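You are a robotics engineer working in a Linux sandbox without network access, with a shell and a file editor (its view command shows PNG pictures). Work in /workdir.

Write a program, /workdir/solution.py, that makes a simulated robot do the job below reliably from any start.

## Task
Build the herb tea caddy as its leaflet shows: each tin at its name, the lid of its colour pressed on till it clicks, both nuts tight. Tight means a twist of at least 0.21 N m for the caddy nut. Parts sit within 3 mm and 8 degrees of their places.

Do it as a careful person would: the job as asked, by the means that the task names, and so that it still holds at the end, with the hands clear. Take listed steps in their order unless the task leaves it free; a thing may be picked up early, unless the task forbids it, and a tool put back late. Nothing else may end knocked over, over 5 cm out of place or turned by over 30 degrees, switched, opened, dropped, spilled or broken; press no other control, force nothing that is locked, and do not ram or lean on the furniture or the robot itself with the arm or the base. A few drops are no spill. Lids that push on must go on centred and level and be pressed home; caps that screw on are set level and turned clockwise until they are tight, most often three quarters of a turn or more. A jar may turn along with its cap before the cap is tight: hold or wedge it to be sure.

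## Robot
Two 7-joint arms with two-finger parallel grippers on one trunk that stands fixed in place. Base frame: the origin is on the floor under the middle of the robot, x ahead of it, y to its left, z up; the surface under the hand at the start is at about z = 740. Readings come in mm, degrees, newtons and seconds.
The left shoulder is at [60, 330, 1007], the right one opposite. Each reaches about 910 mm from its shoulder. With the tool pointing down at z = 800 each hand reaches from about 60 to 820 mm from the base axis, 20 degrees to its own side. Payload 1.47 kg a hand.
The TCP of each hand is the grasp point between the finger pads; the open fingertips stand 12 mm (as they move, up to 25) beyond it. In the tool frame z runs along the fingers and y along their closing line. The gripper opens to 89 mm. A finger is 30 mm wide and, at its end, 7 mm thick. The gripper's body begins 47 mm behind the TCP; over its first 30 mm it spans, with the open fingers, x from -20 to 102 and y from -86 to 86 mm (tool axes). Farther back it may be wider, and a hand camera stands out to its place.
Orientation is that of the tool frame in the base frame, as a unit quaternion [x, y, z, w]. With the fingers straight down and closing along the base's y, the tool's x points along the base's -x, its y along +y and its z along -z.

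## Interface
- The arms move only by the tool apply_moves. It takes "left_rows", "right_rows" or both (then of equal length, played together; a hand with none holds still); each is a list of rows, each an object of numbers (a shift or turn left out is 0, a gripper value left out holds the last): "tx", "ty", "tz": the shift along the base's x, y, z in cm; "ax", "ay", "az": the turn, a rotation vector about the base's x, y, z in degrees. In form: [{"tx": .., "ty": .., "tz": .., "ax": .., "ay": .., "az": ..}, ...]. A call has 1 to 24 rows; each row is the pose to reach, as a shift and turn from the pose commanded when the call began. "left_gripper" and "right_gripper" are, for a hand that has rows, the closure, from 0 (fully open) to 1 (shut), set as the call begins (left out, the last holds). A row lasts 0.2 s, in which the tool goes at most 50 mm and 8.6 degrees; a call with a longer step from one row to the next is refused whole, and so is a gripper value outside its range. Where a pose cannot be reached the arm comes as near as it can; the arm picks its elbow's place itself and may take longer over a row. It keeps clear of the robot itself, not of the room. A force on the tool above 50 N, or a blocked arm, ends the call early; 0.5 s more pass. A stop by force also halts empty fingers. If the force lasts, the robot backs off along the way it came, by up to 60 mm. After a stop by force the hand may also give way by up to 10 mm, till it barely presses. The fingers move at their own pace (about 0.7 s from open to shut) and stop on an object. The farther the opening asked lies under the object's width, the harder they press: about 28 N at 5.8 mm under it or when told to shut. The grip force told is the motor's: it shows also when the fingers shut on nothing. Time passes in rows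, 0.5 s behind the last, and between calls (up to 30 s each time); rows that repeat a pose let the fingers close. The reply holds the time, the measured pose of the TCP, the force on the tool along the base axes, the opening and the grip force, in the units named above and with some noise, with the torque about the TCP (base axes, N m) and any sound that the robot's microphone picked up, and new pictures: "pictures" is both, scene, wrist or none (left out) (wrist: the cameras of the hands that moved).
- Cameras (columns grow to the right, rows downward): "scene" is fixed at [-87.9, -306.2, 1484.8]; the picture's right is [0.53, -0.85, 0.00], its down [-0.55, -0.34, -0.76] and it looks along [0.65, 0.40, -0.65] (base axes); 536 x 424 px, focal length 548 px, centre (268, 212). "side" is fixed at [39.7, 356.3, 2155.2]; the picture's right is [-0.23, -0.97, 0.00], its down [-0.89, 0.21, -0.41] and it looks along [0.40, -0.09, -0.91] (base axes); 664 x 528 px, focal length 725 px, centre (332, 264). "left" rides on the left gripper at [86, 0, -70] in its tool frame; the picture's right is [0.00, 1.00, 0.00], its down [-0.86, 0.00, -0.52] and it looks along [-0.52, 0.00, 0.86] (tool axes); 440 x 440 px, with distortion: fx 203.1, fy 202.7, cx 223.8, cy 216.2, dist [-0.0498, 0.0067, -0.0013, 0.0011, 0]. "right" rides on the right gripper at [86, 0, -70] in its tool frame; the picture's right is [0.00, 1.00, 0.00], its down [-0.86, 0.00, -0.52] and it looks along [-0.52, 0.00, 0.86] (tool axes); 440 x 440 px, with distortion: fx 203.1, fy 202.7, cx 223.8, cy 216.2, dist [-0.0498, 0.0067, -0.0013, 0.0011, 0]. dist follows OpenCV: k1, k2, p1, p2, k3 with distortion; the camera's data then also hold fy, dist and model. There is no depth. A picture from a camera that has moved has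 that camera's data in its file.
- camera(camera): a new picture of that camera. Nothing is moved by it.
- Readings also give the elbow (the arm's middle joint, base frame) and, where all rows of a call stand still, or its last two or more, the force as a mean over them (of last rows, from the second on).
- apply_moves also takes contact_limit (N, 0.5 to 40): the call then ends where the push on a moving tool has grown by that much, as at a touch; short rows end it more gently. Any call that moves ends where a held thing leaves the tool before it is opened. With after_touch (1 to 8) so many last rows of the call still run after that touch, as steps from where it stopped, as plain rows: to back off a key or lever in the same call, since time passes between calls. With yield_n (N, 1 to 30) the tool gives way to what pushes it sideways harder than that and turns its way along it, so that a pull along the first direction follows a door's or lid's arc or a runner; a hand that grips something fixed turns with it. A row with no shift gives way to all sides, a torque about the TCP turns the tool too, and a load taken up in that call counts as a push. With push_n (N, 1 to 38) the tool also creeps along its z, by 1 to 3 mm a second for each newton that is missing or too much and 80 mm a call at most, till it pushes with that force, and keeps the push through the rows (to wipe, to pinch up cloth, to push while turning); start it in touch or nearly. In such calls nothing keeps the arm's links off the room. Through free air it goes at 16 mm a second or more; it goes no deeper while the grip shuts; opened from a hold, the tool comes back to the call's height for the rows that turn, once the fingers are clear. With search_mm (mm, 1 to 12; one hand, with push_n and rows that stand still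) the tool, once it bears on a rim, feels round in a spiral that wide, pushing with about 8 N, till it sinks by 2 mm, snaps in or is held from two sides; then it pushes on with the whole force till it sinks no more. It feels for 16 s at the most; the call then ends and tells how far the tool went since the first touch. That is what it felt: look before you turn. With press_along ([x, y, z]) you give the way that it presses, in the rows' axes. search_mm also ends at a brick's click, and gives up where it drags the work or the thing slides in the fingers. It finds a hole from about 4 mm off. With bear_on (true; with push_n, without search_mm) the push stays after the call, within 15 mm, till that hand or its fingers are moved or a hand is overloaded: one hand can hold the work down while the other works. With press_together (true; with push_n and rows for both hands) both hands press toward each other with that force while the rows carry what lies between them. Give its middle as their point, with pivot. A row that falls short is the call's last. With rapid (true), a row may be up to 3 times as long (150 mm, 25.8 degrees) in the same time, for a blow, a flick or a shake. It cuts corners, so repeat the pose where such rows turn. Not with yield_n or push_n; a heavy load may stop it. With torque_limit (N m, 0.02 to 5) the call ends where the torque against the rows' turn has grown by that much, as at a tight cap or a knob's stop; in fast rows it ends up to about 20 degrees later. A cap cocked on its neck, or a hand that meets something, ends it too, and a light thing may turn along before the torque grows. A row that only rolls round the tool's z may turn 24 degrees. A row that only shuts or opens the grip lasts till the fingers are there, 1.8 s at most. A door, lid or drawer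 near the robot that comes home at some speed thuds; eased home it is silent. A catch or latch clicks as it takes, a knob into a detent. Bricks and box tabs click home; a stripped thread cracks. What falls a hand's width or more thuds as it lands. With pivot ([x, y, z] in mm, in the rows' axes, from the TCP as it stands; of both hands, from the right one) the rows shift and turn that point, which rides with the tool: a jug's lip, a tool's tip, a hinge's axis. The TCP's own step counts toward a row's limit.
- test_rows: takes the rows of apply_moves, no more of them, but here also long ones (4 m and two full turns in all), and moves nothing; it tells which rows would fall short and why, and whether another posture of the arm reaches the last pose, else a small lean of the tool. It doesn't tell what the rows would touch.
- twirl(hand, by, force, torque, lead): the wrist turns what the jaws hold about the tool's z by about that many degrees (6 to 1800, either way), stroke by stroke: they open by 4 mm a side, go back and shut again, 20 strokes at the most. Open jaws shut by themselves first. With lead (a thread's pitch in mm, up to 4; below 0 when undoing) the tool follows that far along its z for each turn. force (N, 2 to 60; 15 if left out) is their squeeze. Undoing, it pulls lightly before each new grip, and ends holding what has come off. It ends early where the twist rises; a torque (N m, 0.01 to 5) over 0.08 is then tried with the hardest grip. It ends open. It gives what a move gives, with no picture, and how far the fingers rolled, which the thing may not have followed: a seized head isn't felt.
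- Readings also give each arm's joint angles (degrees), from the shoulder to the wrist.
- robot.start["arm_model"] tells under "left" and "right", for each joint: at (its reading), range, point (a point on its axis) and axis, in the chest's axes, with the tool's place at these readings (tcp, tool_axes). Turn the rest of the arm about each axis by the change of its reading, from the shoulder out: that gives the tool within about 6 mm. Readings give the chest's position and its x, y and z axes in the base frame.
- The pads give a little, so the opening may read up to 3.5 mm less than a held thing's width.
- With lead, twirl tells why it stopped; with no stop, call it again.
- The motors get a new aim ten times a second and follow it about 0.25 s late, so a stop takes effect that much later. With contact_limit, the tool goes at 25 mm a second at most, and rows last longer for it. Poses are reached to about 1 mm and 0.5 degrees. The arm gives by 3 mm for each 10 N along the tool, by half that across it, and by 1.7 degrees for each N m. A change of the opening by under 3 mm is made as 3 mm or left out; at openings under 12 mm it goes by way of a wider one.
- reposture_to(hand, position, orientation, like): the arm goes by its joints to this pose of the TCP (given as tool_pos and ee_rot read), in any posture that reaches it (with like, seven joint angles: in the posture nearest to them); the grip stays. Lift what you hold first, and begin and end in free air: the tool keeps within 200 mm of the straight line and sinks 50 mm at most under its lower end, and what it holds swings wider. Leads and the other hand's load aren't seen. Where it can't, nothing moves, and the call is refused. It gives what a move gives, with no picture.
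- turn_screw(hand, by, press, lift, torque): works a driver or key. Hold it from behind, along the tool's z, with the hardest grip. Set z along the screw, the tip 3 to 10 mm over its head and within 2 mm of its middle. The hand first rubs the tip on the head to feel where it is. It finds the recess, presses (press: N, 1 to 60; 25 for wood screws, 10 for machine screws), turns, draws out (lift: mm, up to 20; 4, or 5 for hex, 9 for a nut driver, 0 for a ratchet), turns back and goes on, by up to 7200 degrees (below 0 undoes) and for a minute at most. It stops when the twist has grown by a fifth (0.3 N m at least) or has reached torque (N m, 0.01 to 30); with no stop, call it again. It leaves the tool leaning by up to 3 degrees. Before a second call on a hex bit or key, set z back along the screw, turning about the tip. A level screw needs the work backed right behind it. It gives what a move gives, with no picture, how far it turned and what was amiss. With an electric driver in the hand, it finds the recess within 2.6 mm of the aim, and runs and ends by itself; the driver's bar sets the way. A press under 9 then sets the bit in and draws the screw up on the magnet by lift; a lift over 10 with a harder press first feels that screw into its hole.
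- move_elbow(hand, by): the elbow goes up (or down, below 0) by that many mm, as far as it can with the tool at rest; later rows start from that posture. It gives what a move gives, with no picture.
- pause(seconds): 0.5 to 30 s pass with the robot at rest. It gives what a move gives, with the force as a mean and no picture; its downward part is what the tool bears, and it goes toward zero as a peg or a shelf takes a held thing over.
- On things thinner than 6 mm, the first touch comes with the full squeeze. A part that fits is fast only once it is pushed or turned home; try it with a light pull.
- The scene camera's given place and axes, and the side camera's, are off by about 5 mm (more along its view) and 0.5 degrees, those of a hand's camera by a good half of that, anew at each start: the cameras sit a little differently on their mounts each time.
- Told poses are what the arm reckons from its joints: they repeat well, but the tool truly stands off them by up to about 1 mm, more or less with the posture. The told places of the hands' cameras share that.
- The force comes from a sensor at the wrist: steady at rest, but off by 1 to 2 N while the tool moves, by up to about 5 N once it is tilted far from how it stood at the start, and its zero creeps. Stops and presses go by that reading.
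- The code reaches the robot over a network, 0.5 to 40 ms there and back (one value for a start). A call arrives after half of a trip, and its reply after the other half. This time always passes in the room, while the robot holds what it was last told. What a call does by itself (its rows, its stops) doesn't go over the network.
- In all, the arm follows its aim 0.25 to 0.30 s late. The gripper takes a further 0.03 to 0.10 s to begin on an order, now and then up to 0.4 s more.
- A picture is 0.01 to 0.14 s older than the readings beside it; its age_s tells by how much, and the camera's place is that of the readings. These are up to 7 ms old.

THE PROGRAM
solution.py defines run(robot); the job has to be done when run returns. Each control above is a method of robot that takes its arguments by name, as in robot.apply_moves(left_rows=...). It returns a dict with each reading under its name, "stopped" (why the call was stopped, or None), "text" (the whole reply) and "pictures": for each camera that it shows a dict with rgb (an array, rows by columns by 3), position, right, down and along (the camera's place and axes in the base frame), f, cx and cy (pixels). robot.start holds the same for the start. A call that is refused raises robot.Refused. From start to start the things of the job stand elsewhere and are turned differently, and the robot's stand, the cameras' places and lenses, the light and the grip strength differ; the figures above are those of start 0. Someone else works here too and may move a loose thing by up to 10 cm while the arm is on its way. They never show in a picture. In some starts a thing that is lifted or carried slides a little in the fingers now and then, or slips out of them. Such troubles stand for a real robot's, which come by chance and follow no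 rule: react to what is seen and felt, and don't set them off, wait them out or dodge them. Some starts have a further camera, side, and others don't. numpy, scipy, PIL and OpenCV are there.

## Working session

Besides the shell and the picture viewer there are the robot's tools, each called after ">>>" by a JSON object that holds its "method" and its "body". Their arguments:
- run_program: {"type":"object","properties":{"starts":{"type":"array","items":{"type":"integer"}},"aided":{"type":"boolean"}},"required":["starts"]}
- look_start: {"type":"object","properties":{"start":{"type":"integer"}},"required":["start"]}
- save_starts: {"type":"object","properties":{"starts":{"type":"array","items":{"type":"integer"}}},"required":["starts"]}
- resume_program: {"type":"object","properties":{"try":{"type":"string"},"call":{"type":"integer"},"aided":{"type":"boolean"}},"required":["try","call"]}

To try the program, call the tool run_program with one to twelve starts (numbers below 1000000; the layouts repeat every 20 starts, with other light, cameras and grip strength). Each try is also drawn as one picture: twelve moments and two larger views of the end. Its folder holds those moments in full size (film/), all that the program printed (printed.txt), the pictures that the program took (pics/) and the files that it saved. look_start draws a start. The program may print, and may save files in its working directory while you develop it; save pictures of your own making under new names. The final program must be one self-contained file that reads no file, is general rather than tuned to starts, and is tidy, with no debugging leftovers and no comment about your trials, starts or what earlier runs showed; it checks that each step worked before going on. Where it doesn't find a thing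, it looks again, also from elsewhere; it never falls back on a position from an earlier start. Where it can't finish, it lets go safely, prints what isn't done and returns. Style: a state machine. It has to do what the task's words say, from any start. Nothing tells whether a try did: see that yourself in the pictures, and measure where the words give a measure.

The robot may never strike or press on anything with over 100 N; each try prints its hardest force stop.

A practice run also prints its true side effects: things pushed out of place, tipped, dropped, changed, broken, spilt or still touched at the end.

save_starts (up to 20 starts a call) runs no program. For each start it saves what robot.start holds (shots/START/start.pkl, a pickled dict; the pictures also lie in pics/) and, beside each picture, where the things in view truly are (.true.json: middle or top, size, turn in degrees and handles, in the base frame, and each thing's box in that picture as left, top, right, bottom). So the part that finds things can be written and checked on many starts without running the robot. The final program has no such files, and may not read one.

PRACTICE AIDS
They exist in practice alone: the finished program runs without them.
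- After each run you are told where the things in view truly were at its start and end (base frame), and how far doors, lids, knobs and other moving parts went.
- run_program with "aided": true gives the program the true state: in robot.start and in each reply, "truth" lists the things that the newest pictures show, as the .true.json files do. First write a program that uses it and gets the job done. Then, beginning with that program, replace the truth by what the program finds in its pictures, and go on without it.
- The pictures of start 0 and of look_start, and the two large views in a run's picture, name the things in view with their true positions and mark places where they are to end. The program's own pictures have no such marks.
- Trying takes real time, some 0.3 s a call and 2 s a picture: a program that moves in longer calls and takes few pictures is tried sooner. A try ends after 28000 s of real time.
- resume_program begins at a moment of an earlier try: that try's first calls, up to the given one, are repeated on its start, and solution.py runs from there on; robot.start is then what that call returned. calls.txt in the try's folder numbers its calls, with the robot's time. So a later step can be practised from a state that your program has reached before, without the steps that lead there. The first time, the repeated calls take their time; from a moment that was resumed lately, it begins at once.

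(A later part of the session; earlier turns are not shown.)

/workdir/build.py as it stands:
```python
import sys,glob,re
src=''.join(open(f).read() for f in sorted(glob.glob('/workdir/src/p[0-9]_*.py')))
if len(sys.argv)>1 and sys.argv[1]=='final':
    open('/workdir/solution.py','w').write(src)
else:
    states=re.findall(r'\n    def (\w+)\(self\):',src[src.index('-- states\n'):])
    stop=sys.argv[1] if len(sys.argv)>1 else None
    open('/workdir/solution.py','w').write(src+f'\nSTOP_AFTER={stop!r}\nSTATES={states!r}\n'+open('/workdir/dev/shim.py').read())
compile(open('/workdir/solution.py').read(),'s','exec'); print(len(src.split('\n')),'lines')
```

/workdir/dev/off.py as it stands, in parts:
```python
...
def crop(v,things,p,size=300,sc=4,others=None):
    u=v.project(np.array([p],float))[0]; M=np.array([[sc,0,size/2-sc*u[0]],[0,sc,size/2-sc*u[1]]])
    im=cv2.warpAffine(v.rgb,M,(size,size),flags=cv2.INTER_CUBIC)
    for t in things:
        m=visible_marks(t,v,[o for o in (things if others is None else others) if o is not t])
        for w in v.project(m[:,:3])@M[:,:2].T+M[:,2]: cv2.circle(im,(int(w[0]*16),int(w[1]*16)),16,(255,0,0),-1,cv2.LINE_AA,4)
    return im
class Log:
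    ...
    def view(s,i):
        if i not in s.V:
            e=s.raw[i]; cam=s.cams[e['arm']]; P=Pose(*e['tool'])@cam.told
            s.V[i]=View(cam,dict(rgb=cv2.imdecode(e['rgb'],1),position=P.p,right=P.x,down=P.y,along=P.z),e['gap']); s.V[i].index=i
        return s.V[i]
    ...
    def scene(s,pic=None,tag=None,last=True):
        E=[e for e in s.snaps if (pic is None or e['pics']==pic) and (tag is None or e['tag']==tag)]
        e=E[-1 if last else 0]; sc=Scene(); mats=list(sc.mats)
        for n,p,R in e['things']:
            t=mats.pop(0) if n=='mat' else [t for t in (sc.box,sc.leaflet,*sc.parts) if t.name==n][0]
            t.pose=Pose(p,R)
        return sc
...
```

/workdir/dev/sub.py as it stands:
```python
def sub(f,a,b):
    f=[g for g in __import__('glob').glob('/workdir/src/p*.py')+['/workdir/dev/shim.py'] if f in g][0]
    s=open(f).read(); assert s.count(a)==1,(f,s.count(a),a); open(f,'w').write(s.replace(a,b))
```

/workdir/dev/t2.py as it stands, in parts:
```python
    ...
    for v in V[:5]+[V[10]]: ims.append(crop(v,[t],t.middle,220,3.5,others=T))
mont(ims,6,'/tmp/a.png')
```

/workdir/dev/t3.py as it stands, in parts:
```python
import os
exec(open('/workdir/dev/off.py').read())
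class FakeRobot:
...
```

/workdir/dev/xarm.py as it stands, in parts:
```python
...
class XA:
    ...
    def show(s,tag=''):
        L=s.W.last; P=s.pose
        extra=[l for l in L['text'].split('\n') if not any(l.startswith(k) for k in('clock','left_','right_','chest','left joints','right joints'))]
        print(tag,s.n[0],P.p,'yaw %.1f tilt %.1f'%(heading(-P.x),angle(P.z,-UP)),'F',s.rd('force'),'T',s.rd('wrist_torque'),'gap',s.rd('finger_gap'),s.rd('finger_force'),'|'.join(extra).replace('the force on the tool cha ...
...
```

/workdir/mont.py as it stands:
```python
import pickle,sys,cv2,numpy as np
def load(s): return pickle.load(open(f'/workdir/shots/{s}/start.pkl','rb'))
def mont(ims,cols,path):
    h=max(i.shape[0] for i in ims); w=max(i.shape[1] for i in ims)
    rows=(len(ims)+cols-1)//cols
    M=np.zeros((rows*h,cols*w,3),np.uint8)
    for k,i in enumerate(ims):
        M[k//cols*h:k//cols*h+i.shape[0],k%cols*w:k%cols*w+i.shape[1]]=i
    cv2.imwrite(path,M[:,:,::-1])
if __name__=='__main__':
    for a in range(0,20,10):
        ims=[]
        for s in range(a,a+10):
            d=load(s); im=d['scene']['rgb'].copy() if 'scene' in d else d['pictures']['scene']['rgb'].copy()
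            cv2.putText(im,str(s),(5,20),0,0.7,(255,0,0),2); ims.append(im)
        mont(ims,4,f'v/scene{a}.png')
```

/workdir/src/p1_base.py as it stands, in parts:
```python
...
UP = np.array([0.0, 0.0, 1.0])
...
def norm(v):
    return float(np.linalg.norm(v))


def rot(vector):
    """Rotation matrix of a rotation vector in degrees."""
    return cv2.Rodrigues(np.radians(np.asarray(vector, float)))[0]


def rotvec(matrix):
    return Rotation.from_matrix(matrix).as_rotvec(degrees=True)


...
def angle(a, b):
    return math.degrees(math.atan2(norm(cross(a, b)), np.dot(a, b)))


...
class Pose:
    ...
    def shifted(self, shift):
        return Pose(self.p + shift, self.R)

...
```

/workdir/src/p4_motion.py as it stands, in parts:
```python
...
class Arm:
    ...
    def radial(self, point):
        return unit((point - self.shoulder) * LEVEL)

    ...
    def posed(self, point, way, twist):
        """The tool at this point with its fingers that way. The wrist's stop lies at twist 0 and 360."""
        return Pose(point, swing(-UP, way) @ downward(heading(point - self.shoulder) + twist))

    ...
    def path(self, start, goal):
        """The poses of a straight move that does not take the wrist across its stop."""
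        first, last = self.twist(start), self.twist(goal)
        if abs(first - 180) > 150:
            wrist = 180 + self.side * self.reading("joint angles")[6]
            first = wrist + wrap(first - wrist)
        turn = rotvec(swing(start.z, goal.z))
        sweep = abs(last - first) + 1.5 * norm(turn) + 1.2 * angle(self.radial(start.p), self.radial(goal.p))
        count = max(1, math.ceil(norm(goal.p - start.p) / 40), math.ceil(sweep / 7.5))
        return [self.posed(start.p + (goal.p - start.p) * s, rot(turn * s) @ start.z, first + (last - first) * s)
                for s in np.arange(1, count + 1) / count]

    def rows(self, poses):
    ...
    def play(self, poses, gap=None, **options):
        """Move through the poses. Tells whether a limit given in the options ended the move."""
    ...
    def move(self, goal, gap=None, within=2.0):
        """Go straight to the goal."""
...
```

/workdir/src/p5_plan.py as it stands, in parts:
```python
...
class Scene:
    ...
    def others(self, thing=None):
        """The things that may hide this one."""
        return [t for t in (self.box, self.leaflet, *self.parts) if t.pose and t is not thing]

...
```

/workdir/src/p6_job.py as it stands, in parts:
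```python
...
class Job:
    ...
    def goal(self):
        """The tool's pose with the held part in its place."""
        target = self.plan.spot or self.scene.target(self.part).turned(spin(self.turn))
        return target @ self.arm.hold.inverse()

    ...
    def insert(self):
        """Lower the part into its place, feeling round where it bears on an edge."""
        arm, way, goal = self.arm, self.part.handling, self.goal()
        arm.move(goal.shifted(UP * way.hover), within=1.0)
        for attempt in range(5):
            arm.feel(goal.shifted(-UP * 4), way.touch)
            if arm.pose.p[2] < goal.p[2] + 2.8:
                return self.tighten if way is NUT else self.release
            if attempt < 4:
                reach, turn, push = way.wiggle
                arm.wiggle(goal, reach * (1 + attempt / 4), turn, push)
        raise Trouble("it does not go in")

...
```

```bash
cd /workdir && cut -c1-230 runs/020_start0/printed.txt | grep -v '^ *$' | awk '/LOCATE: pink tin/{p=1} p' | head -70
```

```text
  LOCATE: pink tin  (call 97, pic 26, clock 213, cpu 77)
    plan pink tin left tool [692.1 -28.2 816.5|-29.8/7.9] tw180 slack25 pitch8 gap66 spot None 0.1s
      #98 l n13 {'left_gripper': 0.26} -> [684.0 -23.4 885.8|-30.2/7.5] F[0.3, 0.0, -0.2] T-0.01 g65.7/0 
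    refit pink tin v27(15) ok e0.79 c0.86 d[ 0.  -0.1 -0.2] r[-0.2 -0.1 -0. ] -> [694.4 -29.7 810.2|0.2/0.3]
  PICK: pink tin  (call 99, pic 27, clock 217, cpu 78)
      #100 l n2  -> [683.8 -23.4 885.8|-29.6/8.0] F[0.2, 0.1, 0.1] T0.00 g65.7/0 
      #101 l n18 {'contact_limit': 4} -> [692.0 -28.1 816.2|-29.6/8.4] F[0.1, 0.2, 0.2] T0.00 g65.7/0 
    refit pink tin v28(16) ok e0.67 c0.72 d[-0.1  0.   0.2] r[-0.2  0.  -0. ] -> [694.4 -29.6 810.4|0.2/0.4]
      #103 l n2 {'left_gripper': 1.0} -> [692.0 -28.1 816.6|-29.6/8.5] F[0.3, 0.0, 0.2] T0.00 g45.2/28 
      #104 l n7  -> [691.9 -27.8 886.0|-29.6/8.5] F[0.1, 0.1, -0.3] T0.00 g45.2/28 
  AIM: pink tin  (call 104, pic 28, clock 226, cpu 78)
      #105 l n14  -> [595.1 285.5 889.5|18.3/8.1] F[0.2, -0.2, -0.3] T0.00 g45.2/28 
    refit pink tin v29(1) ok e0.69 c0.65 d[1.2 0.5 1.4] r[-0.1 -0.2 -0. ] -> [597.4 287.3 882.2|-161.7/0.2]
    refit box v29(1) ok e0.88 c0.92 d[-0.  -0.6 -0. ] r[-0.  -0.  -0.1] -> [550.7 239.1 789.9|18.2/0.1]
  INSERT: pink tin  (call 106, pic 29, clock 229, cpu 78)
      #107 l n2  -> [595.0 285.5 889.6|18.3/8.1] F[0.0, -0.2, -0.4] T-0.01 g45.2/28 
      #108 l n2  -> [593.6 285.8 890.2|17.8/8.6] F[0.0, -0.1, -0.4] T-0.01 g45.2/27 
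      #109 l n2  -> [594.5 285.2 890.1|18.3/8.1] F[-0.1, -0.2, -0.7] T-0.01 g45.2/27 
      #110 l n22 {'contact_limit': 3} -> [594.3 285.5 835.2|18.3/8.1] F[0.1, -0.2, -0.4] T-0.01 g45.2/28 
      #111 l n8 {'contact_limit': 3} -> [594.2 285.7 819.5|18.2/8.6] F[-0.2, -0.1, 0.2] T-0.02 g45.2/28 stopped in row 8 (left hand): TOUCH
  RELEASE: pink tin  (call 111, pic 29, clock 240, cpu 78)
      #112 l n2 {'left_gripper': 0.42} -> [594.2 285.7 819.5|18.2/8.6] F[0.0, -0.2, 0.0] T-0.01 g51.2/0 
      #113 l n6  -> [584.3 282.7 889.0|18.2/8.6] F[0.1, -0.2, 0.0] T-0.01 g51.2/0 
  VERIFY: pink tin  (call 113, pic 29, clock 242, cpu 78)
      #114 l n2 {'left_gripper': 0.0} -> [584.3 282.6 889.0|18.2/8.6] F[0.0, -0.1, 0.0] T-0.01 g88.8/0 
    refit box v30(1) ok e0.90 c0.87 d[-0.2  0.  -0. ] r[-0.   0.   0.1] -> [550.5 239.1 789.9|18.3/0.1]
    refit pink tin v30(1) ok e0.79 c0.60 d[-1.1  0.8 -0. ] r[ 0.1 -0.1  0. ] -> [597.0 287.5 812.9|-161.7/0.2]
  CHOOSE: pink tin  (call 115, pic 30, clock 243, cpu 79)
  LOCATE: green tin  (call 115, pic 30, clock 243, cpu 79)
    plan green tin right tool [765.6 -89.7 792.8|-2.3/11.0] tw159 slack16 pitch24 gap66 spot [546.9 85.5 800.0|-139.5/0.0] 0.4s
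      #116 l n13  -> [299.6 519.4 1059.5|38.4/0.1] F[0.3, 0.1, 0.1] T-0.01 g88.8/0 
  !!TROUBLE apply_moves was refused: row 1 steps farther than a row can; nothing moved
green tin: apply_moves was refused: row 1 steps farther than a row can; nothing moved
  RECOVER: green tin  (call 117, pic 30, clock 247, cpu 79)
      #118 r n2  -> [300.1 -519.9 1060.1|-38.2/0.4] F[-0.3, 0.1, 0.4] T0.01 g88.8/0 
  CHOOSE: green tin  (call 118, pic 30, clock 248, cpu 79)
  LOCATE: green tin  (call 118, pic 30, clock 248, cpu 79)
    plan green tin right tool [765.6 -89.7 792.8|-2.3/11.0] tw159 slack16 pitch24 gap66 spot [546.9 85.5 800.0|-139.5/0.0] 0.3s
  !!TROUBLE apply_moves was refused: row 1 steps farther than a row can; nothing moved
green tin: apply_moves was refused: row 1 steps farther than a row can; nothing moved
  RECOVER: green tin  (call 119, pic 30, clock 248, cpu 79)
      #120 r n2  -> [300.1 -519.9 1060.1|-38.2/0.4] F[-0.2, 0.1, 0.4] T0.01 g88.8/0 
  CHOOSE: green tin  (call 120, pic 30, clock 249, cpu 79)
  LOCATE: green tin  (call 120, pic 30, clock 249, cpu 79)
    plan green tin right tool [765.6 -89.7 792.8|-2.3/11.0] tw159 slack16 pitch24 gap66 spot [546.9 85.5 800.0|-139.5/0.0] 0.4s
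  !!TROUBLE apply_moves was refused: row 1 steps farther than a row can; nothing moved
green tin: apply_moves was refused: row 1 steps farther than a row can; nothing moved
  RECOVER: green tin  (call 121, pic 30, clock 249, cpu 80)
      #122 r n2  -> [300.1 -519.9 1060.1|-38.2/0.4] F[-0.3, 0.1, 0.3] T0.01 g88.8/0 
  CHOOSE: green tin  (call 122, pic 30, clock 251, cpu 80)
  LOCATE: green tin  (call 122, pic 30, clock 251, cpu 80)
    plan green tin right tool [765.6 -89.7 792.8|-2.3/11.0] tw159 slack16 pitch24 gap66 spot [546.9 85.5 800.0|-139.5/0.0] 0.4s
  !!TROUBLE apply_moves was refused: row 1 steps farther than a row can; nothing moved
green tin: apply_moves was refused: row 1 steps farther than a row can; nothing moved
  RECOVER: green tin  (call 123, pic 30, clock 251, cpu 80)
      #124 r n2  -> [300.1 -519.9 1060.1|-38.2/0.4] F[-0.2, 0.1, 0.4] T0.01 g88.8/0 
  CHOOSE: green tin  (call 124, pic 30, clock 252, cpu 80)
  LOCATE: green tin  (call 124, pic 30, clock 252, cpu 80)
    plan green tin right tool [765.6 -89.7 792.8|-2.3/11.0] tw159 slack16 pitch24 gap66 spot [546.9 85.5 800.0|-139.5/0.0] 0.4s
  !!TROUBLE apply_moves was refused: row 1 steps farther than a row can; nothing moved
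green tin: apply_moves was refused: row 1 steps farther than a row can; nothing moved
  RECOVER: green tin  (call 125, pic 30, clock 252, cpu 81)
      #126 r n2  -> [300.1 -519.9 1060.1|-38.2/0.4] F[-0.2, 0.0, 0.5] T0.01 g88.8/0 
  CHOOSE: green tin  (call 126, pic 30, clock 253, cpu 81)
  LOCATE: green tin  (call 126, pic 30, clock 253, cpu 81)
    plan green tin right tool [765.6 -89.7 792.8|-2.3/11.0] tw159 slack16 pitch24 gap66 spot [546.9 85.5 800.0|-139.5/0.0] 0.4s
  !!TROUBLE apply_moves was refused: row 1 steps farther than a row can; nothing moved
green tin: apply_moves was refused: row 1 steps farther than a row can; nothing moved
  RECOVER: green tin  (call 127, pic 30, clock 253, cpu 81)
      #128 r n2  -> [300.1 -519.9 1060.1|-38.2/0.4] F[-0.1, 0.2, 0.4] T0.01 g88.8/0 
```

```bash
cd /workdir && cat > /tmp/e.py <<'EOF'
exec(open('/workdir/dev/sub.py').read())
sub('p4','''        sweep = abs(last - first) + 1.5 * norm(turn) + 1.2 * angle(self.radial(start.p), self.radial(goal.p))
        count = max(1, math.ceil(norm(goal.p - start.p) / 40), math.ceil(sweep / 7.5))
        return [self.posed(start.p + (goal.p - start.p) * s, rot(turn * s) @ start.z, first + (last - first) * s)
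                for s in np.arange(1, count + 1) / count]
''','''
        def between(share):
            return self.posed(start.p + (goal.p - start.p) * share, rot(turn * share) @ start.z,
                              first + (last - first) * share)

        shares = np.linspace(0, 1, 17)
        rows = np.cumsum([0] + [1e-6 + max(norm(b.p - a.p) / 40, norm(rotvec(b.R @ a.R.T)) / 7)
                                for a, b in itertools.pairwise(map(between, shares))])
        steps = np.linspace(0, rows[-1], 1 + math.ceil(rows[-1]))
        return [between(share) for share in np.interp(steps[1:], rows, shares)]
''')
sub('p6','''        arm.move(goal.shifted(UP * way.hover), within=1.0)
''','''        arm.play([goal.shifted(UP * (way.hover - down)) for down in (0, 6, 12, 12)])
''')
EOF
python /tmp/e.py; python build.py
```

```text
1702 lines
```

>>> {"method": "run_program", "body": {"starts": [0,31,33,34,35]}}

```text
start 0: the program ran to its end; ended at 910 s after 486 calls; force stops 0; side effects: none; picture: runs/021_start0/film.png
truly, at the start (base frame, mm): herb caddy box middle [554.0, 237.0, 774.0], turned 18.0 degrees; long divider middle [547.0, 523.0, 767.0], turned -89.0 degrees; cross divider middle [626.0, 596.0, 767.0], turned -89.0 degrees; cross divider middle [628.0, 452.0, 767.0], turned -89.0 degrees; chamomile tin middle [705.0, -182.0, 779.0], turned -90.0 degrees; mint tin middle [769.0, -91.0, 774.0], turned 3.0 degrees; horchata tin middle [695.0, -31.0, 779.0], turned 87.0 degrees; aniseed tin middle [620.0, -254.0, 770.0], turned -97.0 degrees; guayusa tin middle [623.0, -100.0, 779.0], turned -90.0 degrees; verbena tin middle [608.0, 13.0, 779.0], turned 14.0 degrees; caddy handle middle [751.0, 571.0, 786.0],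 turned -114.0 degrees; yellow tin lid middle [471.0, -243.0, 753.0], turned -107.0 degrees; green tin lid middle [465.0, -100.0, 756.0], turned -90.0 degrees; pink tin lid middle [465.0, -18.0, 756.0], turned -90.0 degrees; blue tin lid middle [543.0, -182.0, 756.0], turned -90.0 degrees; purple tin lid middle [543.0, -100.0, 756.0], turned -90.0 degrees
truly, at the end (base frame, mm): herb caddy box middle [555.0, 237.0, 774.0], turned 18.0 degrees; long divider middle [555.0, 236.0, 770.0], turned -162.0 degrees; cross divider middle [526.0, 227.0, 770.0], turned 108.0 degrees; cross divider middle [583.0, 245.0, 770.0], turned 108.0 degrees; chamomile tin middle [705.0, -182.0, 779.0], turned -90.0 degrees; mint tin middle [547.0, 264.0, 782.0], turned -10.0 degrees; horchata tin middle [602.0, 284.0, 782.0], turned 90.0 degrees; aniseed tin middle [620.0, -254.0, 770.0], turned -97.0 degrees; guayusa tin middle [623.0, -100.0, 779.0], turned -90.0 degrees; verbena tin middle [608.0, 13.0, 779.0], turned 14.0 degrees; caddy handle middle [751.0, 571.0, 786.0], turned -115.0 degrees; yellow tin lid middle [471.0, -243.0, 753.0], turned -106.0 degrees; green tin lid middle [465.0, -100.0, 756.0], turned -90.0 degrees; pink tin lid middle [465.0, -18.0, 756.0], turned -90.0 degrees; blue tin lid middle [543.0, -182.0, 756.0], turned -90.0 degrees; purple tin lid middle [543.0, -100.0, 756.0], turned -90.0 degrees
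                                                                                                                                                                                                                                                                                                                                                                                                                                                                                                                                                                                                                                                                                                                                                                                                                                                                                                                                                                                                                                                                                                                                                                                                                                                                                                                                                                                                                                                                                                                                                                                                                                                                                                                                                                                                                                                                                                
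SUMMARY calls 486 pics 169 clock 910 cpu 218 searches 9; not done ['green tin', 'yellow tin', 'orange tin']; troubles ['first cross divider/pick: the first cross divider left the fingers', 'pink tin/pick: the pink tin left the fingers', 'green tin/verify: it does not show in its place', 'green tin/verify: it does not show in its place', 'green tin/verify: it does not show in its place', 'green tin/verify: it does not show in its place', 'green tin/pick: it is not between the fingers', 'green tin/verify: it does not show in its place', 'green tin/pick: the green tin left the fingers', 'green tin/search: it is not to be seen', 'green tin/search: it is not to be seen']

start 31: the program ran to its end; ended at 198 s after 118 calls; force stops 0; side effects: none; picture: runs/021_start31/film.png
truly, at the start (base frame, mm): herb caddy box middle [609.0, 261.0, 774.0], turned -167.0 degrees; long divider middle [582.0, 571.0, 767.0], turned -92.0 degrees; cross divider middle [664.0, 640.0, 767.0], turned -92.0 degrees; cross divider middle [659.0, 496.0, 767.0], turned -92.0 degrees; chamomile tin middle [793.0, -147.0, 779.0], turned 19.0 degrees; mint tin middle [787.0, -32.0, 779.0], turned -61.0 degrees; horchata tin middle [743.0, 40.0, 779.0], turned 14.0 degrees; aniseed tin middle [679.0, -241.0, 763.0], turned 179.0 degrees; guayusa tin middle [676.0, -52.0, 779.0], turned -89.0 degrees; verbena tin middle [675.0, 30.0, 779.0], turned -89.0 degrees; caddy handle middle [726.0, 590.0, 790.0], turned -99.0 degrees; yellow tin lid middle [520.0, -192.0, 754.0], turned 177.0 degrees; green tin lid middle [518.0, -55.0, 756.0], turned -89.0 degrees; pink tin lid middle [517.0, 27.0, 756.0], turned -89.0 degrees; blue tin lid middle [596.0, -182.0, 756.0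], turned -104.0 degrees; purple tin lid middle [596.0, -53.0, 756.0], turned -89.0 degrees
truly, at the end (base frame, mm): herb caddy box middle [609.0, 261.0, 774.0], turned -167.0 degrees; long divider middle [582.0, 571.0, 767.0], turned -92.0 degrees; cross divider middle [539.0, 457.0, 753.0], turned -97.0 degrees; cross divider middle [659.0, 496.0, 767.0], turned -92.0 degrees; chamomile tin middle [793.0, -147.0, 779.0], turned 19.0 degrees; mint tin middle [787.0, -32.0, 779.0], turned -61.0 degrees; horchata tin middle [743.0, 40.0, 779.0], turned 14.0 degrees; aniseed tin middle [679.0, -241.0, 763.0], turned 179.0 degrees; guayusa tin middle [676.0, -52.0, 779.0], turned -89.0 degrees; verbena tin middle [675.0, 30.0, 779.0], turned -89.0 degrees; caddy handle middle [726.0, 590.0, 790.0], turned -100.0 degrees; yellow tin lid middle [520.0, -192.0, 754.0], turned 177.0 degrees; green tin lid middle [518.0, -55.0, 756.0], turned -89.0 degrees; pink tin lid middle [517.0, 27.0, 756.0], turned -89.0 degrees; blue tin lid middle [596.0, -182.0, 756.0], turned -104.0 degrees; purple tin lid middle [596.0, -53.0, 756.0], turned -89.0 degrees
                                                                                                                                                                                                                                                                                                                                                                                                                                                                                                                                                                                                                                                                                                                                                                                                                                                                                                                                                                                                                                                                                                                                                                                                                                                                            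                                                                                                                                                                                                                                                                                                                                                                                                                                                                                                                                                                                               
SUMMARY calls 118 pics 30 clock 198 cpu 97 searches 0; not done ['long divider', 'first cross divider', 'second cross divider']; troubles ['long divider/aim: it does not come to rest over its place', 'long divider/set_down: something is in the way on the spot', 'long divider/set_down: something is in the way on the spot', 'long divider/set_down: something is in the way on the spot', 'long divider/set_down: something is in the way on the spot', 'long divider/set_down: something is in the way on the spot', 'long divider/set_down: something is in the way on the spot', 'long divider/set_down: something is in the way on the spot', 'long divider/set_down: something is in the way on the spot']

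start 33: the program ran to its end; ended at 331 s after 163 calls; force stops 0; side effects: none; picture: runs/021_start33/film.png
truly, at the start (base frame, mm): herb caddy box middle [635.0, 193.0, 774.0], turned 12.0 degrees; long divider middle [585.0, 519.0, 767.0], turned -88.0 degrees; cross divider middle [663.0, 593.0, 767.0], turned -88.0 degrees; cross divider middle [668.0, 449.0, 767.0], turned -88.0 degrees; chamomile tin middle [785.0, -194.0, 779.0], turned 102.0 degrees; mint tin middle [767.0, -75.0, 779.0], turned 26.0 degrees; horchata tin middle [760.0, 12.0, 779.0], turned 142.0 degrees; aniseed tin middle [673.0, -182.0, 779.0], turned -90.0 degrees; guayusa tin middle [673.0, -100.0, 779.0], turned -90.0 degrees; verbena tin middle [673.0, -18.0, 779.0], turned -90.0 degrees; caddy handle middle [781.0, 591.0, 786.0], turned -49.0 degrees; yellow tin lid middle [548.0, -208.0, 756.0], turned 46.0 degrees; green tin lid middle [515.0, -100.0, 756.0], turned -90.0 degrees; pink tin lid middle [515.0, -18.0, 756.0], turned -90.0 degrees; blue tin lid middle [631.0, -260.0, 747.0], turned 178.0 degrees; purple tin lid middle [593.0, -100.0, 756.0], turned -90.0 degrees
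truly, at the end (base frame, mm): herb caddy box middle [629.0, 194.0, 774.0], turned 12.0 degrees; long divider middle [628.0, 194.0, 770.0], turned -168.0 degrees; cross divider middle [663.0, 593.0, 767.0], turned -88.0 degrees; cross divider middle [507.0, 329.0, 758.0], turned -149.0 degrees; chamomile tin middle [785.0, -194.0, 779.0], turned 102.0 degrees; mint tin middle [767.0, -75.0, 779.0], turned 26.0 degrees; horchata tin middle [760.0, 12.0, 779.0], turned 142.0 degrees; aniseed tin middle [673.0, -182.0, 779.0], turned -90.0 degrees; guayusa tin middle [673.0, -100.0, 779.0], turned -90.0 degrees; verbena tin middle [673.0, -18.0, 779.0], turned -90.0 degrees; caddy handle middle [781.0, 591.0, 786.0], turned -49.0 degrees; yellow tin lid middle [548.0, -208.0, 756.0], turned 46.0 degrees; green tin lid middle [515.0, -100.0, 756.0], turned -90.0 degrees; pink tin lid middle [515.0, -18.0, 756.0], turned -90.0 degrees; blue tin lid middle [631.0, -260.0, 747.0], turned 178.0 degrees; purple tin lid middle [593.0, -100.0, 756.0], turned -90.0 degrees
                                                                                                                                                                                                                                                                                                                                                                                                                                                                                                                                                                                                                                                                                                                                                                                                                                                                                                                                                                                                                                                                                                                                                                                                                                                                                                                                                                     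                                                                                                                                                                                                                                                                                                                                                                                                                                                                                                      
SUMMARY calls 163 pics 35 clock 331 cpu 93 searches 0; not done ['first cross divider', 'second cross divider', 'pink tin']; troubles ['first cross divider/insert: it does not go in', 'first cross divider/insert: it does not go in', 'first cross divider/insert: it does not go in', 'first cross divider/set_down: something is in the way on the spot', 'first cross divider/set_down: something is in the way on the spot', 'first cross divider/set_down: something is in the way on the spot', 'first cross divider/set_down: something is in the way on the spot', 'first cross divider/set_down: something is in the way on the spot', 'first cross divider/set_down: something is in the way on the spot']

start 34: the program ran to its end; ended at 793 s after 354 calls; force stops 0; side effects: none; picture: runs/021_start34/film.png
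truly, at the start (base frame, mm): herb caddy box middle [518.0, 206.0, 774.0], turned 93.0 degrees; long divider middle [540.0, 510.0, 767.0], turned -90.0 degrees; cross divider middle [620.0, 582.0, 767.0], turned -90.0 degrees; cross divider middle [620.0, 438.0, 767.0], turned -90.0 degrees; chamomile tin middle [861.0, -132.0, 770.0], turned 57.0 degrees; mint tin middle [780.0, -124.0, 770.0], turned -164.0 degrees; horchata tin middle [705.0, -18.0, 779.0], turned -90.0 degrees; aniseed tin middle [636.0, -275.0, 763.0], turned -180.0 degrees; guayusa tin middle [623.0, -100.0, 779.0], turned -90.0 degrees; verbena tin middle [623.0, -18.0, 779.0], turned -90.0 degrees; caddy handle middle [705.0, 510.0, 790.0], turned -90.0 degrees; yellow tin lid middle [491.0, -250.0, 752.0], turned -6.0 degrees; green tin lid middle [465.0, -100.0, 756.0], turned -90.0 degrees; pink tin lid middle [462.0, 3.0, 756.0], turned 176.0 degrees; blue tin lid middle [588.0, -170.0, 756.0], turned 175.0 degrees; purple tin lid middle [543.0, -100.0, 756.0], turned -90.0 degrees
truly, at the end (base frame, mm): herb caddy box middle [520.0, 205.0, 774.0], turned 93.0 degrees; long divider middle [500.0, 209.0, 776.0], turned 94.0 degrees; cross divider middle [696.0, 255.0, 758.0], turned -177.0 degrees; cross divider middle [550.0, 182.0, 756.0], turned -94.0 degrees; chamomile tin middle [861.0, -132.0, 770.0], turned 57.0 degrees; mint tin middle [780.0, -124.0, 770.0], turned -164.0 degrees; horchata tin middle [705.0, -18.0, 779.0], turned -90.0 degrees; aniseed tin middle [636.0, -275.0, 763.0], turned -180.0 degrees; guayusa tin middle [623.0, -100.0, 779.0], turned -90.0 degrees; verbena tin middle [623.0, -18.0, 779.0], turned -90.0 degrees; caddy handle middle [704.0,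 511.0, 790.0], turned -90.0 degrees; yellow tin lid middle [491.0, -250.0, 752.0], turned -6.0 degrees; green tin lid middle [465.0, -100.0, 756.0], turned -90.0 degrees; pink tin lid middle [462.0, 3.0, 756.0], turned 176.0 degrees; blue tin lid middle [588.0, -170.0, 756.0], turned 175.0 degrees; purple tin lid middle [543.0, -100.0, 756.0], turned -90.0 degrees
                                                                                                                                                                                                                                                                                                                                                                                                                                                                                                                                                                                                                                                                                                                                                                                                                                                                                                                                                                                                                                                                                                                                                                                                                                                                                                                                                                                                                                                                                
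SUMMARY calls 354 pics 61 clock 793 cpu 104 searches 1; not done ['second cross divider', 'pink tin', 'green tin']; troubles ['long divider/pick: the long divider left the fingers', 'long divider/insert: it does not go in', 'long divider/insert: it does not go in', 'long divider/insert: it does not go in', 'first cross divider/insert: it does not go in', 'first cross divider/aim: it does not come to rest over its place', 'first cross divider/insert: it does not go in', 'first cross divider/insert: it does not go in', 'first cross divider/insert: it does not go in', 'first cross divider/insert: it does not go in', 'second cross divider/insert: it does not go in', 'second cross divider/insert: it does not go in', 'second cross divider/verify: it sits off its place', 'second cross divider/insert: it does not go in', 'second cross divider/insert: it does not go in', 'second cross divider/insert: it does not go in', 'second cross divider/insert: it does not go in', 'second cross divider/insert: it does not go in', 'second cross divider/insert: it does not go in']

start 35: the program ran to its end; ended at 534 s after 306 calls; force stops 0; side effects: none; picture: runs/021_start35/film.png
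truly, at the start (base frame, mm): herb caddy box middle [559.0, 102.0, 774.0], turned 74.0 degrees; long divider middle [540.0, 410.0, 767.0], turned -90.0 degrees; cross divider middle [620.0, 482.0, 767.0], turned -90.0 degrees; cross divider middle [620.0, 338.0, 767.0], turned -90.0 degrees; chamomile tin middle [704.0, -280.0, 779.0], turned -90.0 degrees; mint tin middle [704.0, -198.0, 779.0], turned -90.0 degrees; horchata tin middle [703.0, -116.0, 779.0], turned -90.0 degrees; aniseed tin middle [622.0, -281.0, 779.0], turned -90.0 degrees; guayusa tin middle [622.0, -199.0, 779.0], turned -90.0 degrees; verbena tin middle [621.0, -117.0, 779.0], turned -90.0 degrees; caddy handle middle [715.0, 514.0, 786.0], turned -109.0 degrees; yellow tin lid middle [448.0, -347.0, 752.0], turned 61.0 degrees; green tin lid middle [464.0, -199.0, 756.0], turned -90.0 degrees; pink tin lid middle [464.0, -117.0, 756.0], turned -90.0 degrees; blue tin lid middle [552.0, -355.0, 747.0], turned 111.0 degrees; purple tin lid middle [542.0, -199.0, 756.0], turned -90.0 degrees
truly, at the end (base frame, mm): herb caddy box middle [560.0, 103.0, 774.0], turned 74.0 degrees; long divider middle [560.0, 103.0, 770.0], turned 74.0 degrees; cross divider middle [569.0, 132.0, 770.0], turned 164.0 degrees; cross divider middle [552.0, 75.0, 771.0], turned 164.0 degrees; chamomile tin middle [704.0, -280.0, 779.0], turned -90.0 degrees; mint tin middle [704.0, -198.0, 779.0], turned -90.0 degrees; horchata tin middle [550.0, 171.0, 782.0], turned -134.0 degrees; aniseed tin middle [622.0, -281.0, 779.0], turned -90.0 degrees; guayusa tin middle [622.0, -199.0, 779.0], turned -90.0 degrees; verbena tin middle [622.0, -117.0, 779.0], turned -90.0 degrees; caddy handle middle [716.0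, 514.0, 786.0], turned -109.0 degrees; yellow tin lid middle [448.0, -347.0, 752.0], turned 61.0 degrees; green tin lid middle [464.0, -199.0, 756.0], turned -90.0 degrees; pink tin lid middle [464.0, -117.0, 756.0], turned -90.0 degrees; blue tin lid middle [552.0, -355.0, 747.0], turned 111.0 degrees; purple tin lid middle [542.0, -199.0, 756.0], turned -90.0 degrees
                                                                                                                                                                                                                                                                                                                                                                                                                                                                                                                                                                                                                                                                                                                                                                                                                                                                                                                                                                                                                                                                                                                                                                                                                                                                                                                                                                                                                                                                                                                                                                                                                                                                                                                                                                                                                                                                                                              
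SUMMARY calls 306 pics 83 clock 534 cpu 103 searches 0; not done ['pink tin', 'green tin', 'yellow tin']; troubles ['first cross divider/aim: it does not come to rest over its place', 'first cross divider/set_down: something is in the way on the spot', 'pink tin/verify: it sits off its place', 'pink tin/aim: it does not come to rest over its place', 'pink tin/verify: it sits off its place', 'pink tin/verify: it sits off its place', 'pink tin/aim: it does not come to rest over its place', 'pink tin/verify: it sits off its place', 'pink tin/verify: it sits off its place', 'pink tin/verify: it sits off its place', 'pink tin/verify: it sits off its place']
```

```bash
cd /workdir && cat > lg <<'EOF'
#!/bin/bash
# lg RUN PATTERN [N] [occurrence]
f=$(ls -d /workdir/runs/$1*|head -1)/printed.txt
grep -v '^ *$' $f | sed -e "s/'contact_limit': /cl/; s/'[a-z]*_gripper': /gr/; s/stopped in row/row/; s/(left hand): //; s/(right hand): //; s/^ *//; s/(call.*clock/(t/; s/, cpu.*)/)/" | cut -c1-${W:-200} | awk -v p="$2" -v k=${4:-1} '$0~p{c++} c>=k' | head -${3:-40}
EOF
chmod +x lg; W=330 ./lg 021_start0 'PICK: first cross' 24; echo; W=330 ./lg 021_start0 'PICK: pink' 16; echo;  ./lg 021_start0 'AIM: green' 48
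```

```text
PICK: first cross divider  (t 122)
#53 l n2  -> [626.1 478.5 863.1|91.1/0.4] F[0.0, 0.1, -0.1] T0.00 g27.6/0 
#54 l n18 {cl4} -> [626.8 479.0 793.1|91.0/0.7] F[0.2, 0.2, 0.1] T0.00 g27.6/0 
refit first cross divider v20(16) ok e0.62 c0.85 d[ 0.1 -0.  -0.1] r[ 0.   0.  -0.1] -> [627.0 452.7 786.1|90.8/0.3]
#56 l n2 {gr1.0} -> [626.6 479.0 792.7|91.0/0.7] F[0.0, 0.2, -0.1] T0.01 g8.1/28 
#57 l n7  -> [626.8 478.9 863.4|91.0/0.8] F[-0.4, 0.1, 0.4] T0.00 g0.0/23 row 7 the held thing left the tool; the commanded pose is now the measured one
!!TROUBLE the first cross divider left the fingers
first cross divider: the first cross divider left the fingers
RECOVER: first cross divider  (t 130)
#58 l n2 {gr0.91} -> [626.8 478.8 863.0|91.0/0.7] F[-0.1, 0.1, 0.0] T0.00 g8.1/0 
#59 l n2  -> [626.9 478.8 865.2|91.0/0.7] F[-0.1, 0.0, 0.2] T0.01 g8.1/0 
SEARCH: first cross divider  (t 132)
#60 l n22 {gr0.0} -> [626.7 457.7 958.7|-63.0/0.3] F[0.0, 0.3, -0.1] T0.00 g88.8/0 
#61 l n6 {gr0.0} -> [628.2 452.1 979.8|-97.5/0.2] F[0.1, 0.0, -0.2] T0.00 g88.8/0 
#63 l n17 {gr0.0} -> [627.4 453.0 979.8|12.2/0.3] F[0.0, 0.2, 0.0] T0.00 g88.8/0 
#65 l n17 {gr0.0} -> [628.0 453.1 980.7|122.2/0.5] F[0.1, 0.1, -0.1] T0.00 g88.8/0 
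refit box v23(3) ok e0.89 c0.60 d[ 0.2  0.2 -0. ] r[ 0.  0. -0.] -> [553.5 238.1 790.0|18.2/0.1]
find first cross divider e0.91 c0.86 [627.0 464.4 785.8|90.4/0.1] 1s
LOCATE: first cross divider  (t 147)
plan first cross divider left tool [626.8 490.4 792.6|90.4/0.1] tw255 slack130 pitch0 gap28 spot None 0.0s
#67 l n6 {gr0.68} -> [626.6 490.6 861.8|90.3/0.3] F[0.0, 0.2, -0.2] T-0.01 g27.6/0 
refit first cross divider v24(4) ok e0.92 c0.74 d[0.1 0.  0.4] r[ 0.  -0.3  0.1] -> [627.1 464.5 786.3|90.5/0.4]
PICK: first cross divider  (t 149)
#69 l n2  -> [626.5 490.1 863.4|90.3/0.3] F[-0.1, 0.2, 0.0] T-0.01 g27.6/0 

PICK: pink tin  (t 231)
#110 l n2  -> [684.4 -22.6 885.1|-29.9/7.6] F[0.1, 0.0, 0.0] T-0.01 g65.7/0 
#111 l n18 {cl4} -> [692.6 -29.1 817.3|-29.8/8.2] F[0.3, 0.2, 0.3] T-0.01 g65.7/0 
refit pink tin v33(16) ok e0.63 c0.74 d[-0.2  0.1  0.3] r[-0.3 -0.1 -0. ] -> [694.7 -29.7 810.6|-0.1/0.5]
#113 l n2 {gr1.0} -> [692.5 -29.0 816.9|-29.8/8.2] F[0.2, 0.1, 0.3] T-0.01 g45.2/28 
#114 l n7  -> [692.6 -29.2 887.8|-29.8/8.3] F[0.0, 0.2, 0.7] T0.00 g4.0/3 row 7 the held thing left the tool; the commanded pose is now the measured one
!!TROUBLE the pink tin left the fingers
pink tin: the pink tin left the fingers
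RECOVER: pink tin  (t 240)
#115 l n2  -> [692.6 -29.2 887.7|-29.8/8.3] F[0.2, 0.1, 0.3] T0.00 g0.0/20 
SEARCH: pink tin  (t 241)
#116 l n19  -> [299.3 520.7 1060.3|38.3/0.1] F[0.1, -0.1, 0.0] T0.00 g0.0/19 
#117 r n17 {gr0.0} -> [666.4 -43.7 977.7|-84.7/7.7] F[0.0, 0.6, 0.1] T0.00 g88.8/0 
#119 r n17 {gr0.0} -> [666.8 -43.6 978.2|25.5/8.3] F[0.0, 0.6, 0.4] T-0.01 g88.8/0 
#121 r n17 {gr0.0} -> [666.9 -43.3 977.9|134.7/8.3] F[0.2, 0.3, 0.3] T0.00 g88.8/0 
refit box v36(3) FAIL e0.00 c0.00 d[0. 0. 0.] r[0. 0. 0.] -> [553.1 238.8 790.0|18.1/0.1]

AIM: green tin  (t 324)
#156 r n13  -> [544.7 81.5 854.8|40.2/24.2] F[0.8, 0.6, 0.6] T0.01 g46.0/28 
refit green tin v46(1) ok e0.46 c0.99 d[-2.7  0.1  2.5] r[ -0.  -14.9  -0. ] -> [547.7 84.8 865.2|-139.6/14.8]
#158 r n8  -> [548.3 84.4 859.5|40.4/39.1] F[1.2, 0.8, 0.9] T0.02 g46.0/28 
refit green tin v47(1) ok e0.60 c0.78 d[ 3.2  0.1 -0.9] r[-0.   1.3 -0. ] -> [550.5 86.8 873.3|-139.8/1.3]
SET_DOWN: green tin  (t 330)
#160 r n3  -> [546.9 82.6 811.3|40.3/38.0] F[1.5, 1.1, 0.6] T0.03 g46.0/28 
#161 r n15 {cl3} -> [546.6 83.8 789.0|40.2/38.0] F[1.1, 0.7, 1.7] T0.02 g46.0/27 row 11 TOUCH
#162 r n2 {gr0.26} -> [546.6 83.8 789.0|40.2/38.0] F[1.1, 0.8, 1.2] T0.03 g65.7/0 
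#163 r n6  -> [513.8 55.4 843.7|40.3/38.0] F[1.8, 0.9, 1.3] T0.05 g65.7/0 
refit green tin v48(1) FAIL e0.15 c0.78 d[0. 0. 0.] r[0. 0. 0.] -> [549.6 86.0 802.9|-139.8/0.1]
SEARCH: green tin  (t 337)
#165 r n20  -> [299.6 -519.6 1060.9|-38.6/0.2] F[0.0, 0.0, -0.3] T0.01 g65.7/0 
#166 l n22 {gr0.0} -> [512.8 150.2 991.7|-115.3/0.1] F[0.2, 0.1, -0.1] T0.00 g88.8/0 
#167 l n4 {gr0.0} -> [549.9 86.6 980.1|-136.6/0.4] F[0.1, 0.1, 0.1] T-0.01 g88.8/0 
#169 l n17 {gr0.0} -> [549.2 85.1 980.2|-26.6/0.4] F[0.2, 0.0, 0.0] T0.00 g88.8/0 
#171 l n17 {gr0.0} -> [550.0 86.7 979.6|83.5/0.3] F[0.1, 0.1, -0.2] T0.00 g88.8/0 
refit box v51(3) ok e0.95 c0.74 d[-0.1  0.2 -0. ] r[ 0. -0.  0.] -> [553.2 238.9 790.0|18.1/0.1]
find green tin e0.72 c0.62 [562.2 99.7 799.4|-0.1/0.4] 2s
LOCATE: green tin  (t 357)
plan green tin left tool [562.2 99.8 803.5|-30.1/0.4] tw174 slack167 pitch0 gap66 spot None 0.1s
#173 l n18 {gr0.26} -> [562.3 99.3 873.5|-30.3/0.2] F[0.3, -0.2, 0.0] T-0.01 g66.0/0 
refit green tin v52(4) ok e0.75 c0.72 d[-0.7  0.1  0.7] r[-0.  -0.6  0. ] -> [561.5 99.9 800.1|-0.1/0.9]
PICK: green tin  (t 364)
#175 l n2  -> [560.1 101.4 874.1|-30.2/1.0] F[0.1, -0.1, -0.1] T-0.01 g66.0/0 
#176 l n18 {cl4} -> [561.2 99.0 804.3|-30.2/1.0] F[0.3, 0.0, 0.1] T0.00 g66.0/0 
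refit green tin v53(5) ok e0.67 c0.79 d[ 0.  -0.3  0.7] r[0.8 0.6 0.1] -> [561.6 99.6 800.7|-0.1/0.5]
#178 l n2 {gr1.0} -> [561.1 99.1 804.6|-30.2/1.0] F[0.2, -0.1, 0.1] T0.00 g46.0/28 
#179 l n7  -> [561.5 99.1 874.6|-30.2/1.0] F[0.2, 0.0, -0.4] T-0.01 g46.0/27 
AIM: green tin  (t 373)
#180 l n12  -> [543.9 267.8 886.6|18.3/0.9] F[0.0, 0.0, -0.6] T0.00 g46.0/28 
refit green tin v54(1) ok e0.67 c0.72 d[1.5 0.4 0.4] r[-0.1 -0.4 -0. ] -> [543.3 268.5 882.5|-161.7/0.5]
refit box v54(1) ok e0.83 c0.86 d[-0.2 -0.4 -0. ] r[-0.   0.  -0.1] -> [553.1 238.5 790.0|18.1/0.1]
INSERT: green tin  (t 376)
#182 l n4  -> [542.0 266.3 874.9|18.3/1.4] F[-0.1, 0.2, -0.3] T0.00 g46.0/28 
#183 l n22 {cl3} -> [542.3 266.8 820.4|17.8/1.3] F[0.4, 0.0, -0.5] T0.00 g46.0/28 
#184 l n3 {cl3} -> [542.3 267.8 816.7|18.3/1.4] F[0.0, 0.3, 0.3] T0.00 g46.0/28 row 3 TOUCH
RELEASE: green tin  (t 384)
#185 l n2 {gr0.42} -> [542.3 267.8 816.7|18.3/1.3] F[0.0, 0.0, -0.1] T0.00 g51.6/0 
#186 l n6  -> [540.0 266.4 886.9|18.3/1.3] F[0.2, 0.1, -0.1] T0.00 g51.6/0 
VERIFY: green tin  (t 387)
#187 l n2 {gr0.0} -> [540.0 266.4 886.9|18.3/1.3] F[0.1, 0.2, -0.1] T0.00 g88.4/0 
refit box v55(1) ok e0.85 c0.87 d[-0.   0.1 -0. ] r[-0.  0.  0.] -> [553.1 238.6 790.0|18.1/0.1]
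refit green tin v55(1) FAIL e0.37 c0.10 d[0. 0. 0.] r[0. 0. 0.] -> [543.9 268.0 812.9|-161.7/0.1]
!!TROUBLE it does not show in its place
green tin: it does not show in its place
RECOVER: green tin  (t 388)
#189 l n2  -> [540.0 266.4 886.8|18.3/1.3] F[0.1, 0.1, -0.1] T0.00 g88.4/0 
```

```bash
cd /workdir && cat > dev/show.py <<'EOF'
# show.py RUN 46 47:nocrop ...   overlay of the last snapshot at each view, beside the plain picture
exec(open('/workdir/dev/off.py').read())
import os
L=Log(sys.argv[1]); ims=[]; S=int(os.environ.get('S',330)); Z=float(os.environ.get('Z',2.2))
for a in sys.argv[2:]:
    i=int(a.split(':')[0]); v=L.view(i)
    E=[e for e in L.snaps if e['pics']==i and e['tag'].startswith('refit')] or [e for e in L.snaps if e['pics']>=i][:1]
    sc=L.scene(pic=E[-1]['pics'],tag=E[-1]['tag']); T=sc.others()
    name=a.split(':')[1] if ':' in a else E[-1]['part']
    t=[t for t in T if t.name==name]; c=t[0].middle if t else v.tool.p
    im=crop(v,T,c,S,Z); cv2.putText(im,str(i),(4,16),0,0.55,(255,255,0),2)
    ims+= [im] if os.environ.get('NOPLAIN') else [im,crop(v,[],c,S,Z)]
mont(ims,min(len(ims),int(os.environ.get('C',4))),'/tmp/a.png')
EOF
export OMP_NUM_THREADS=1 OPENBLAS_NUM_THREADS=1; python dev/show.py 021_start0 45 46 47 48 54 55
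```

```text
(no output)
```

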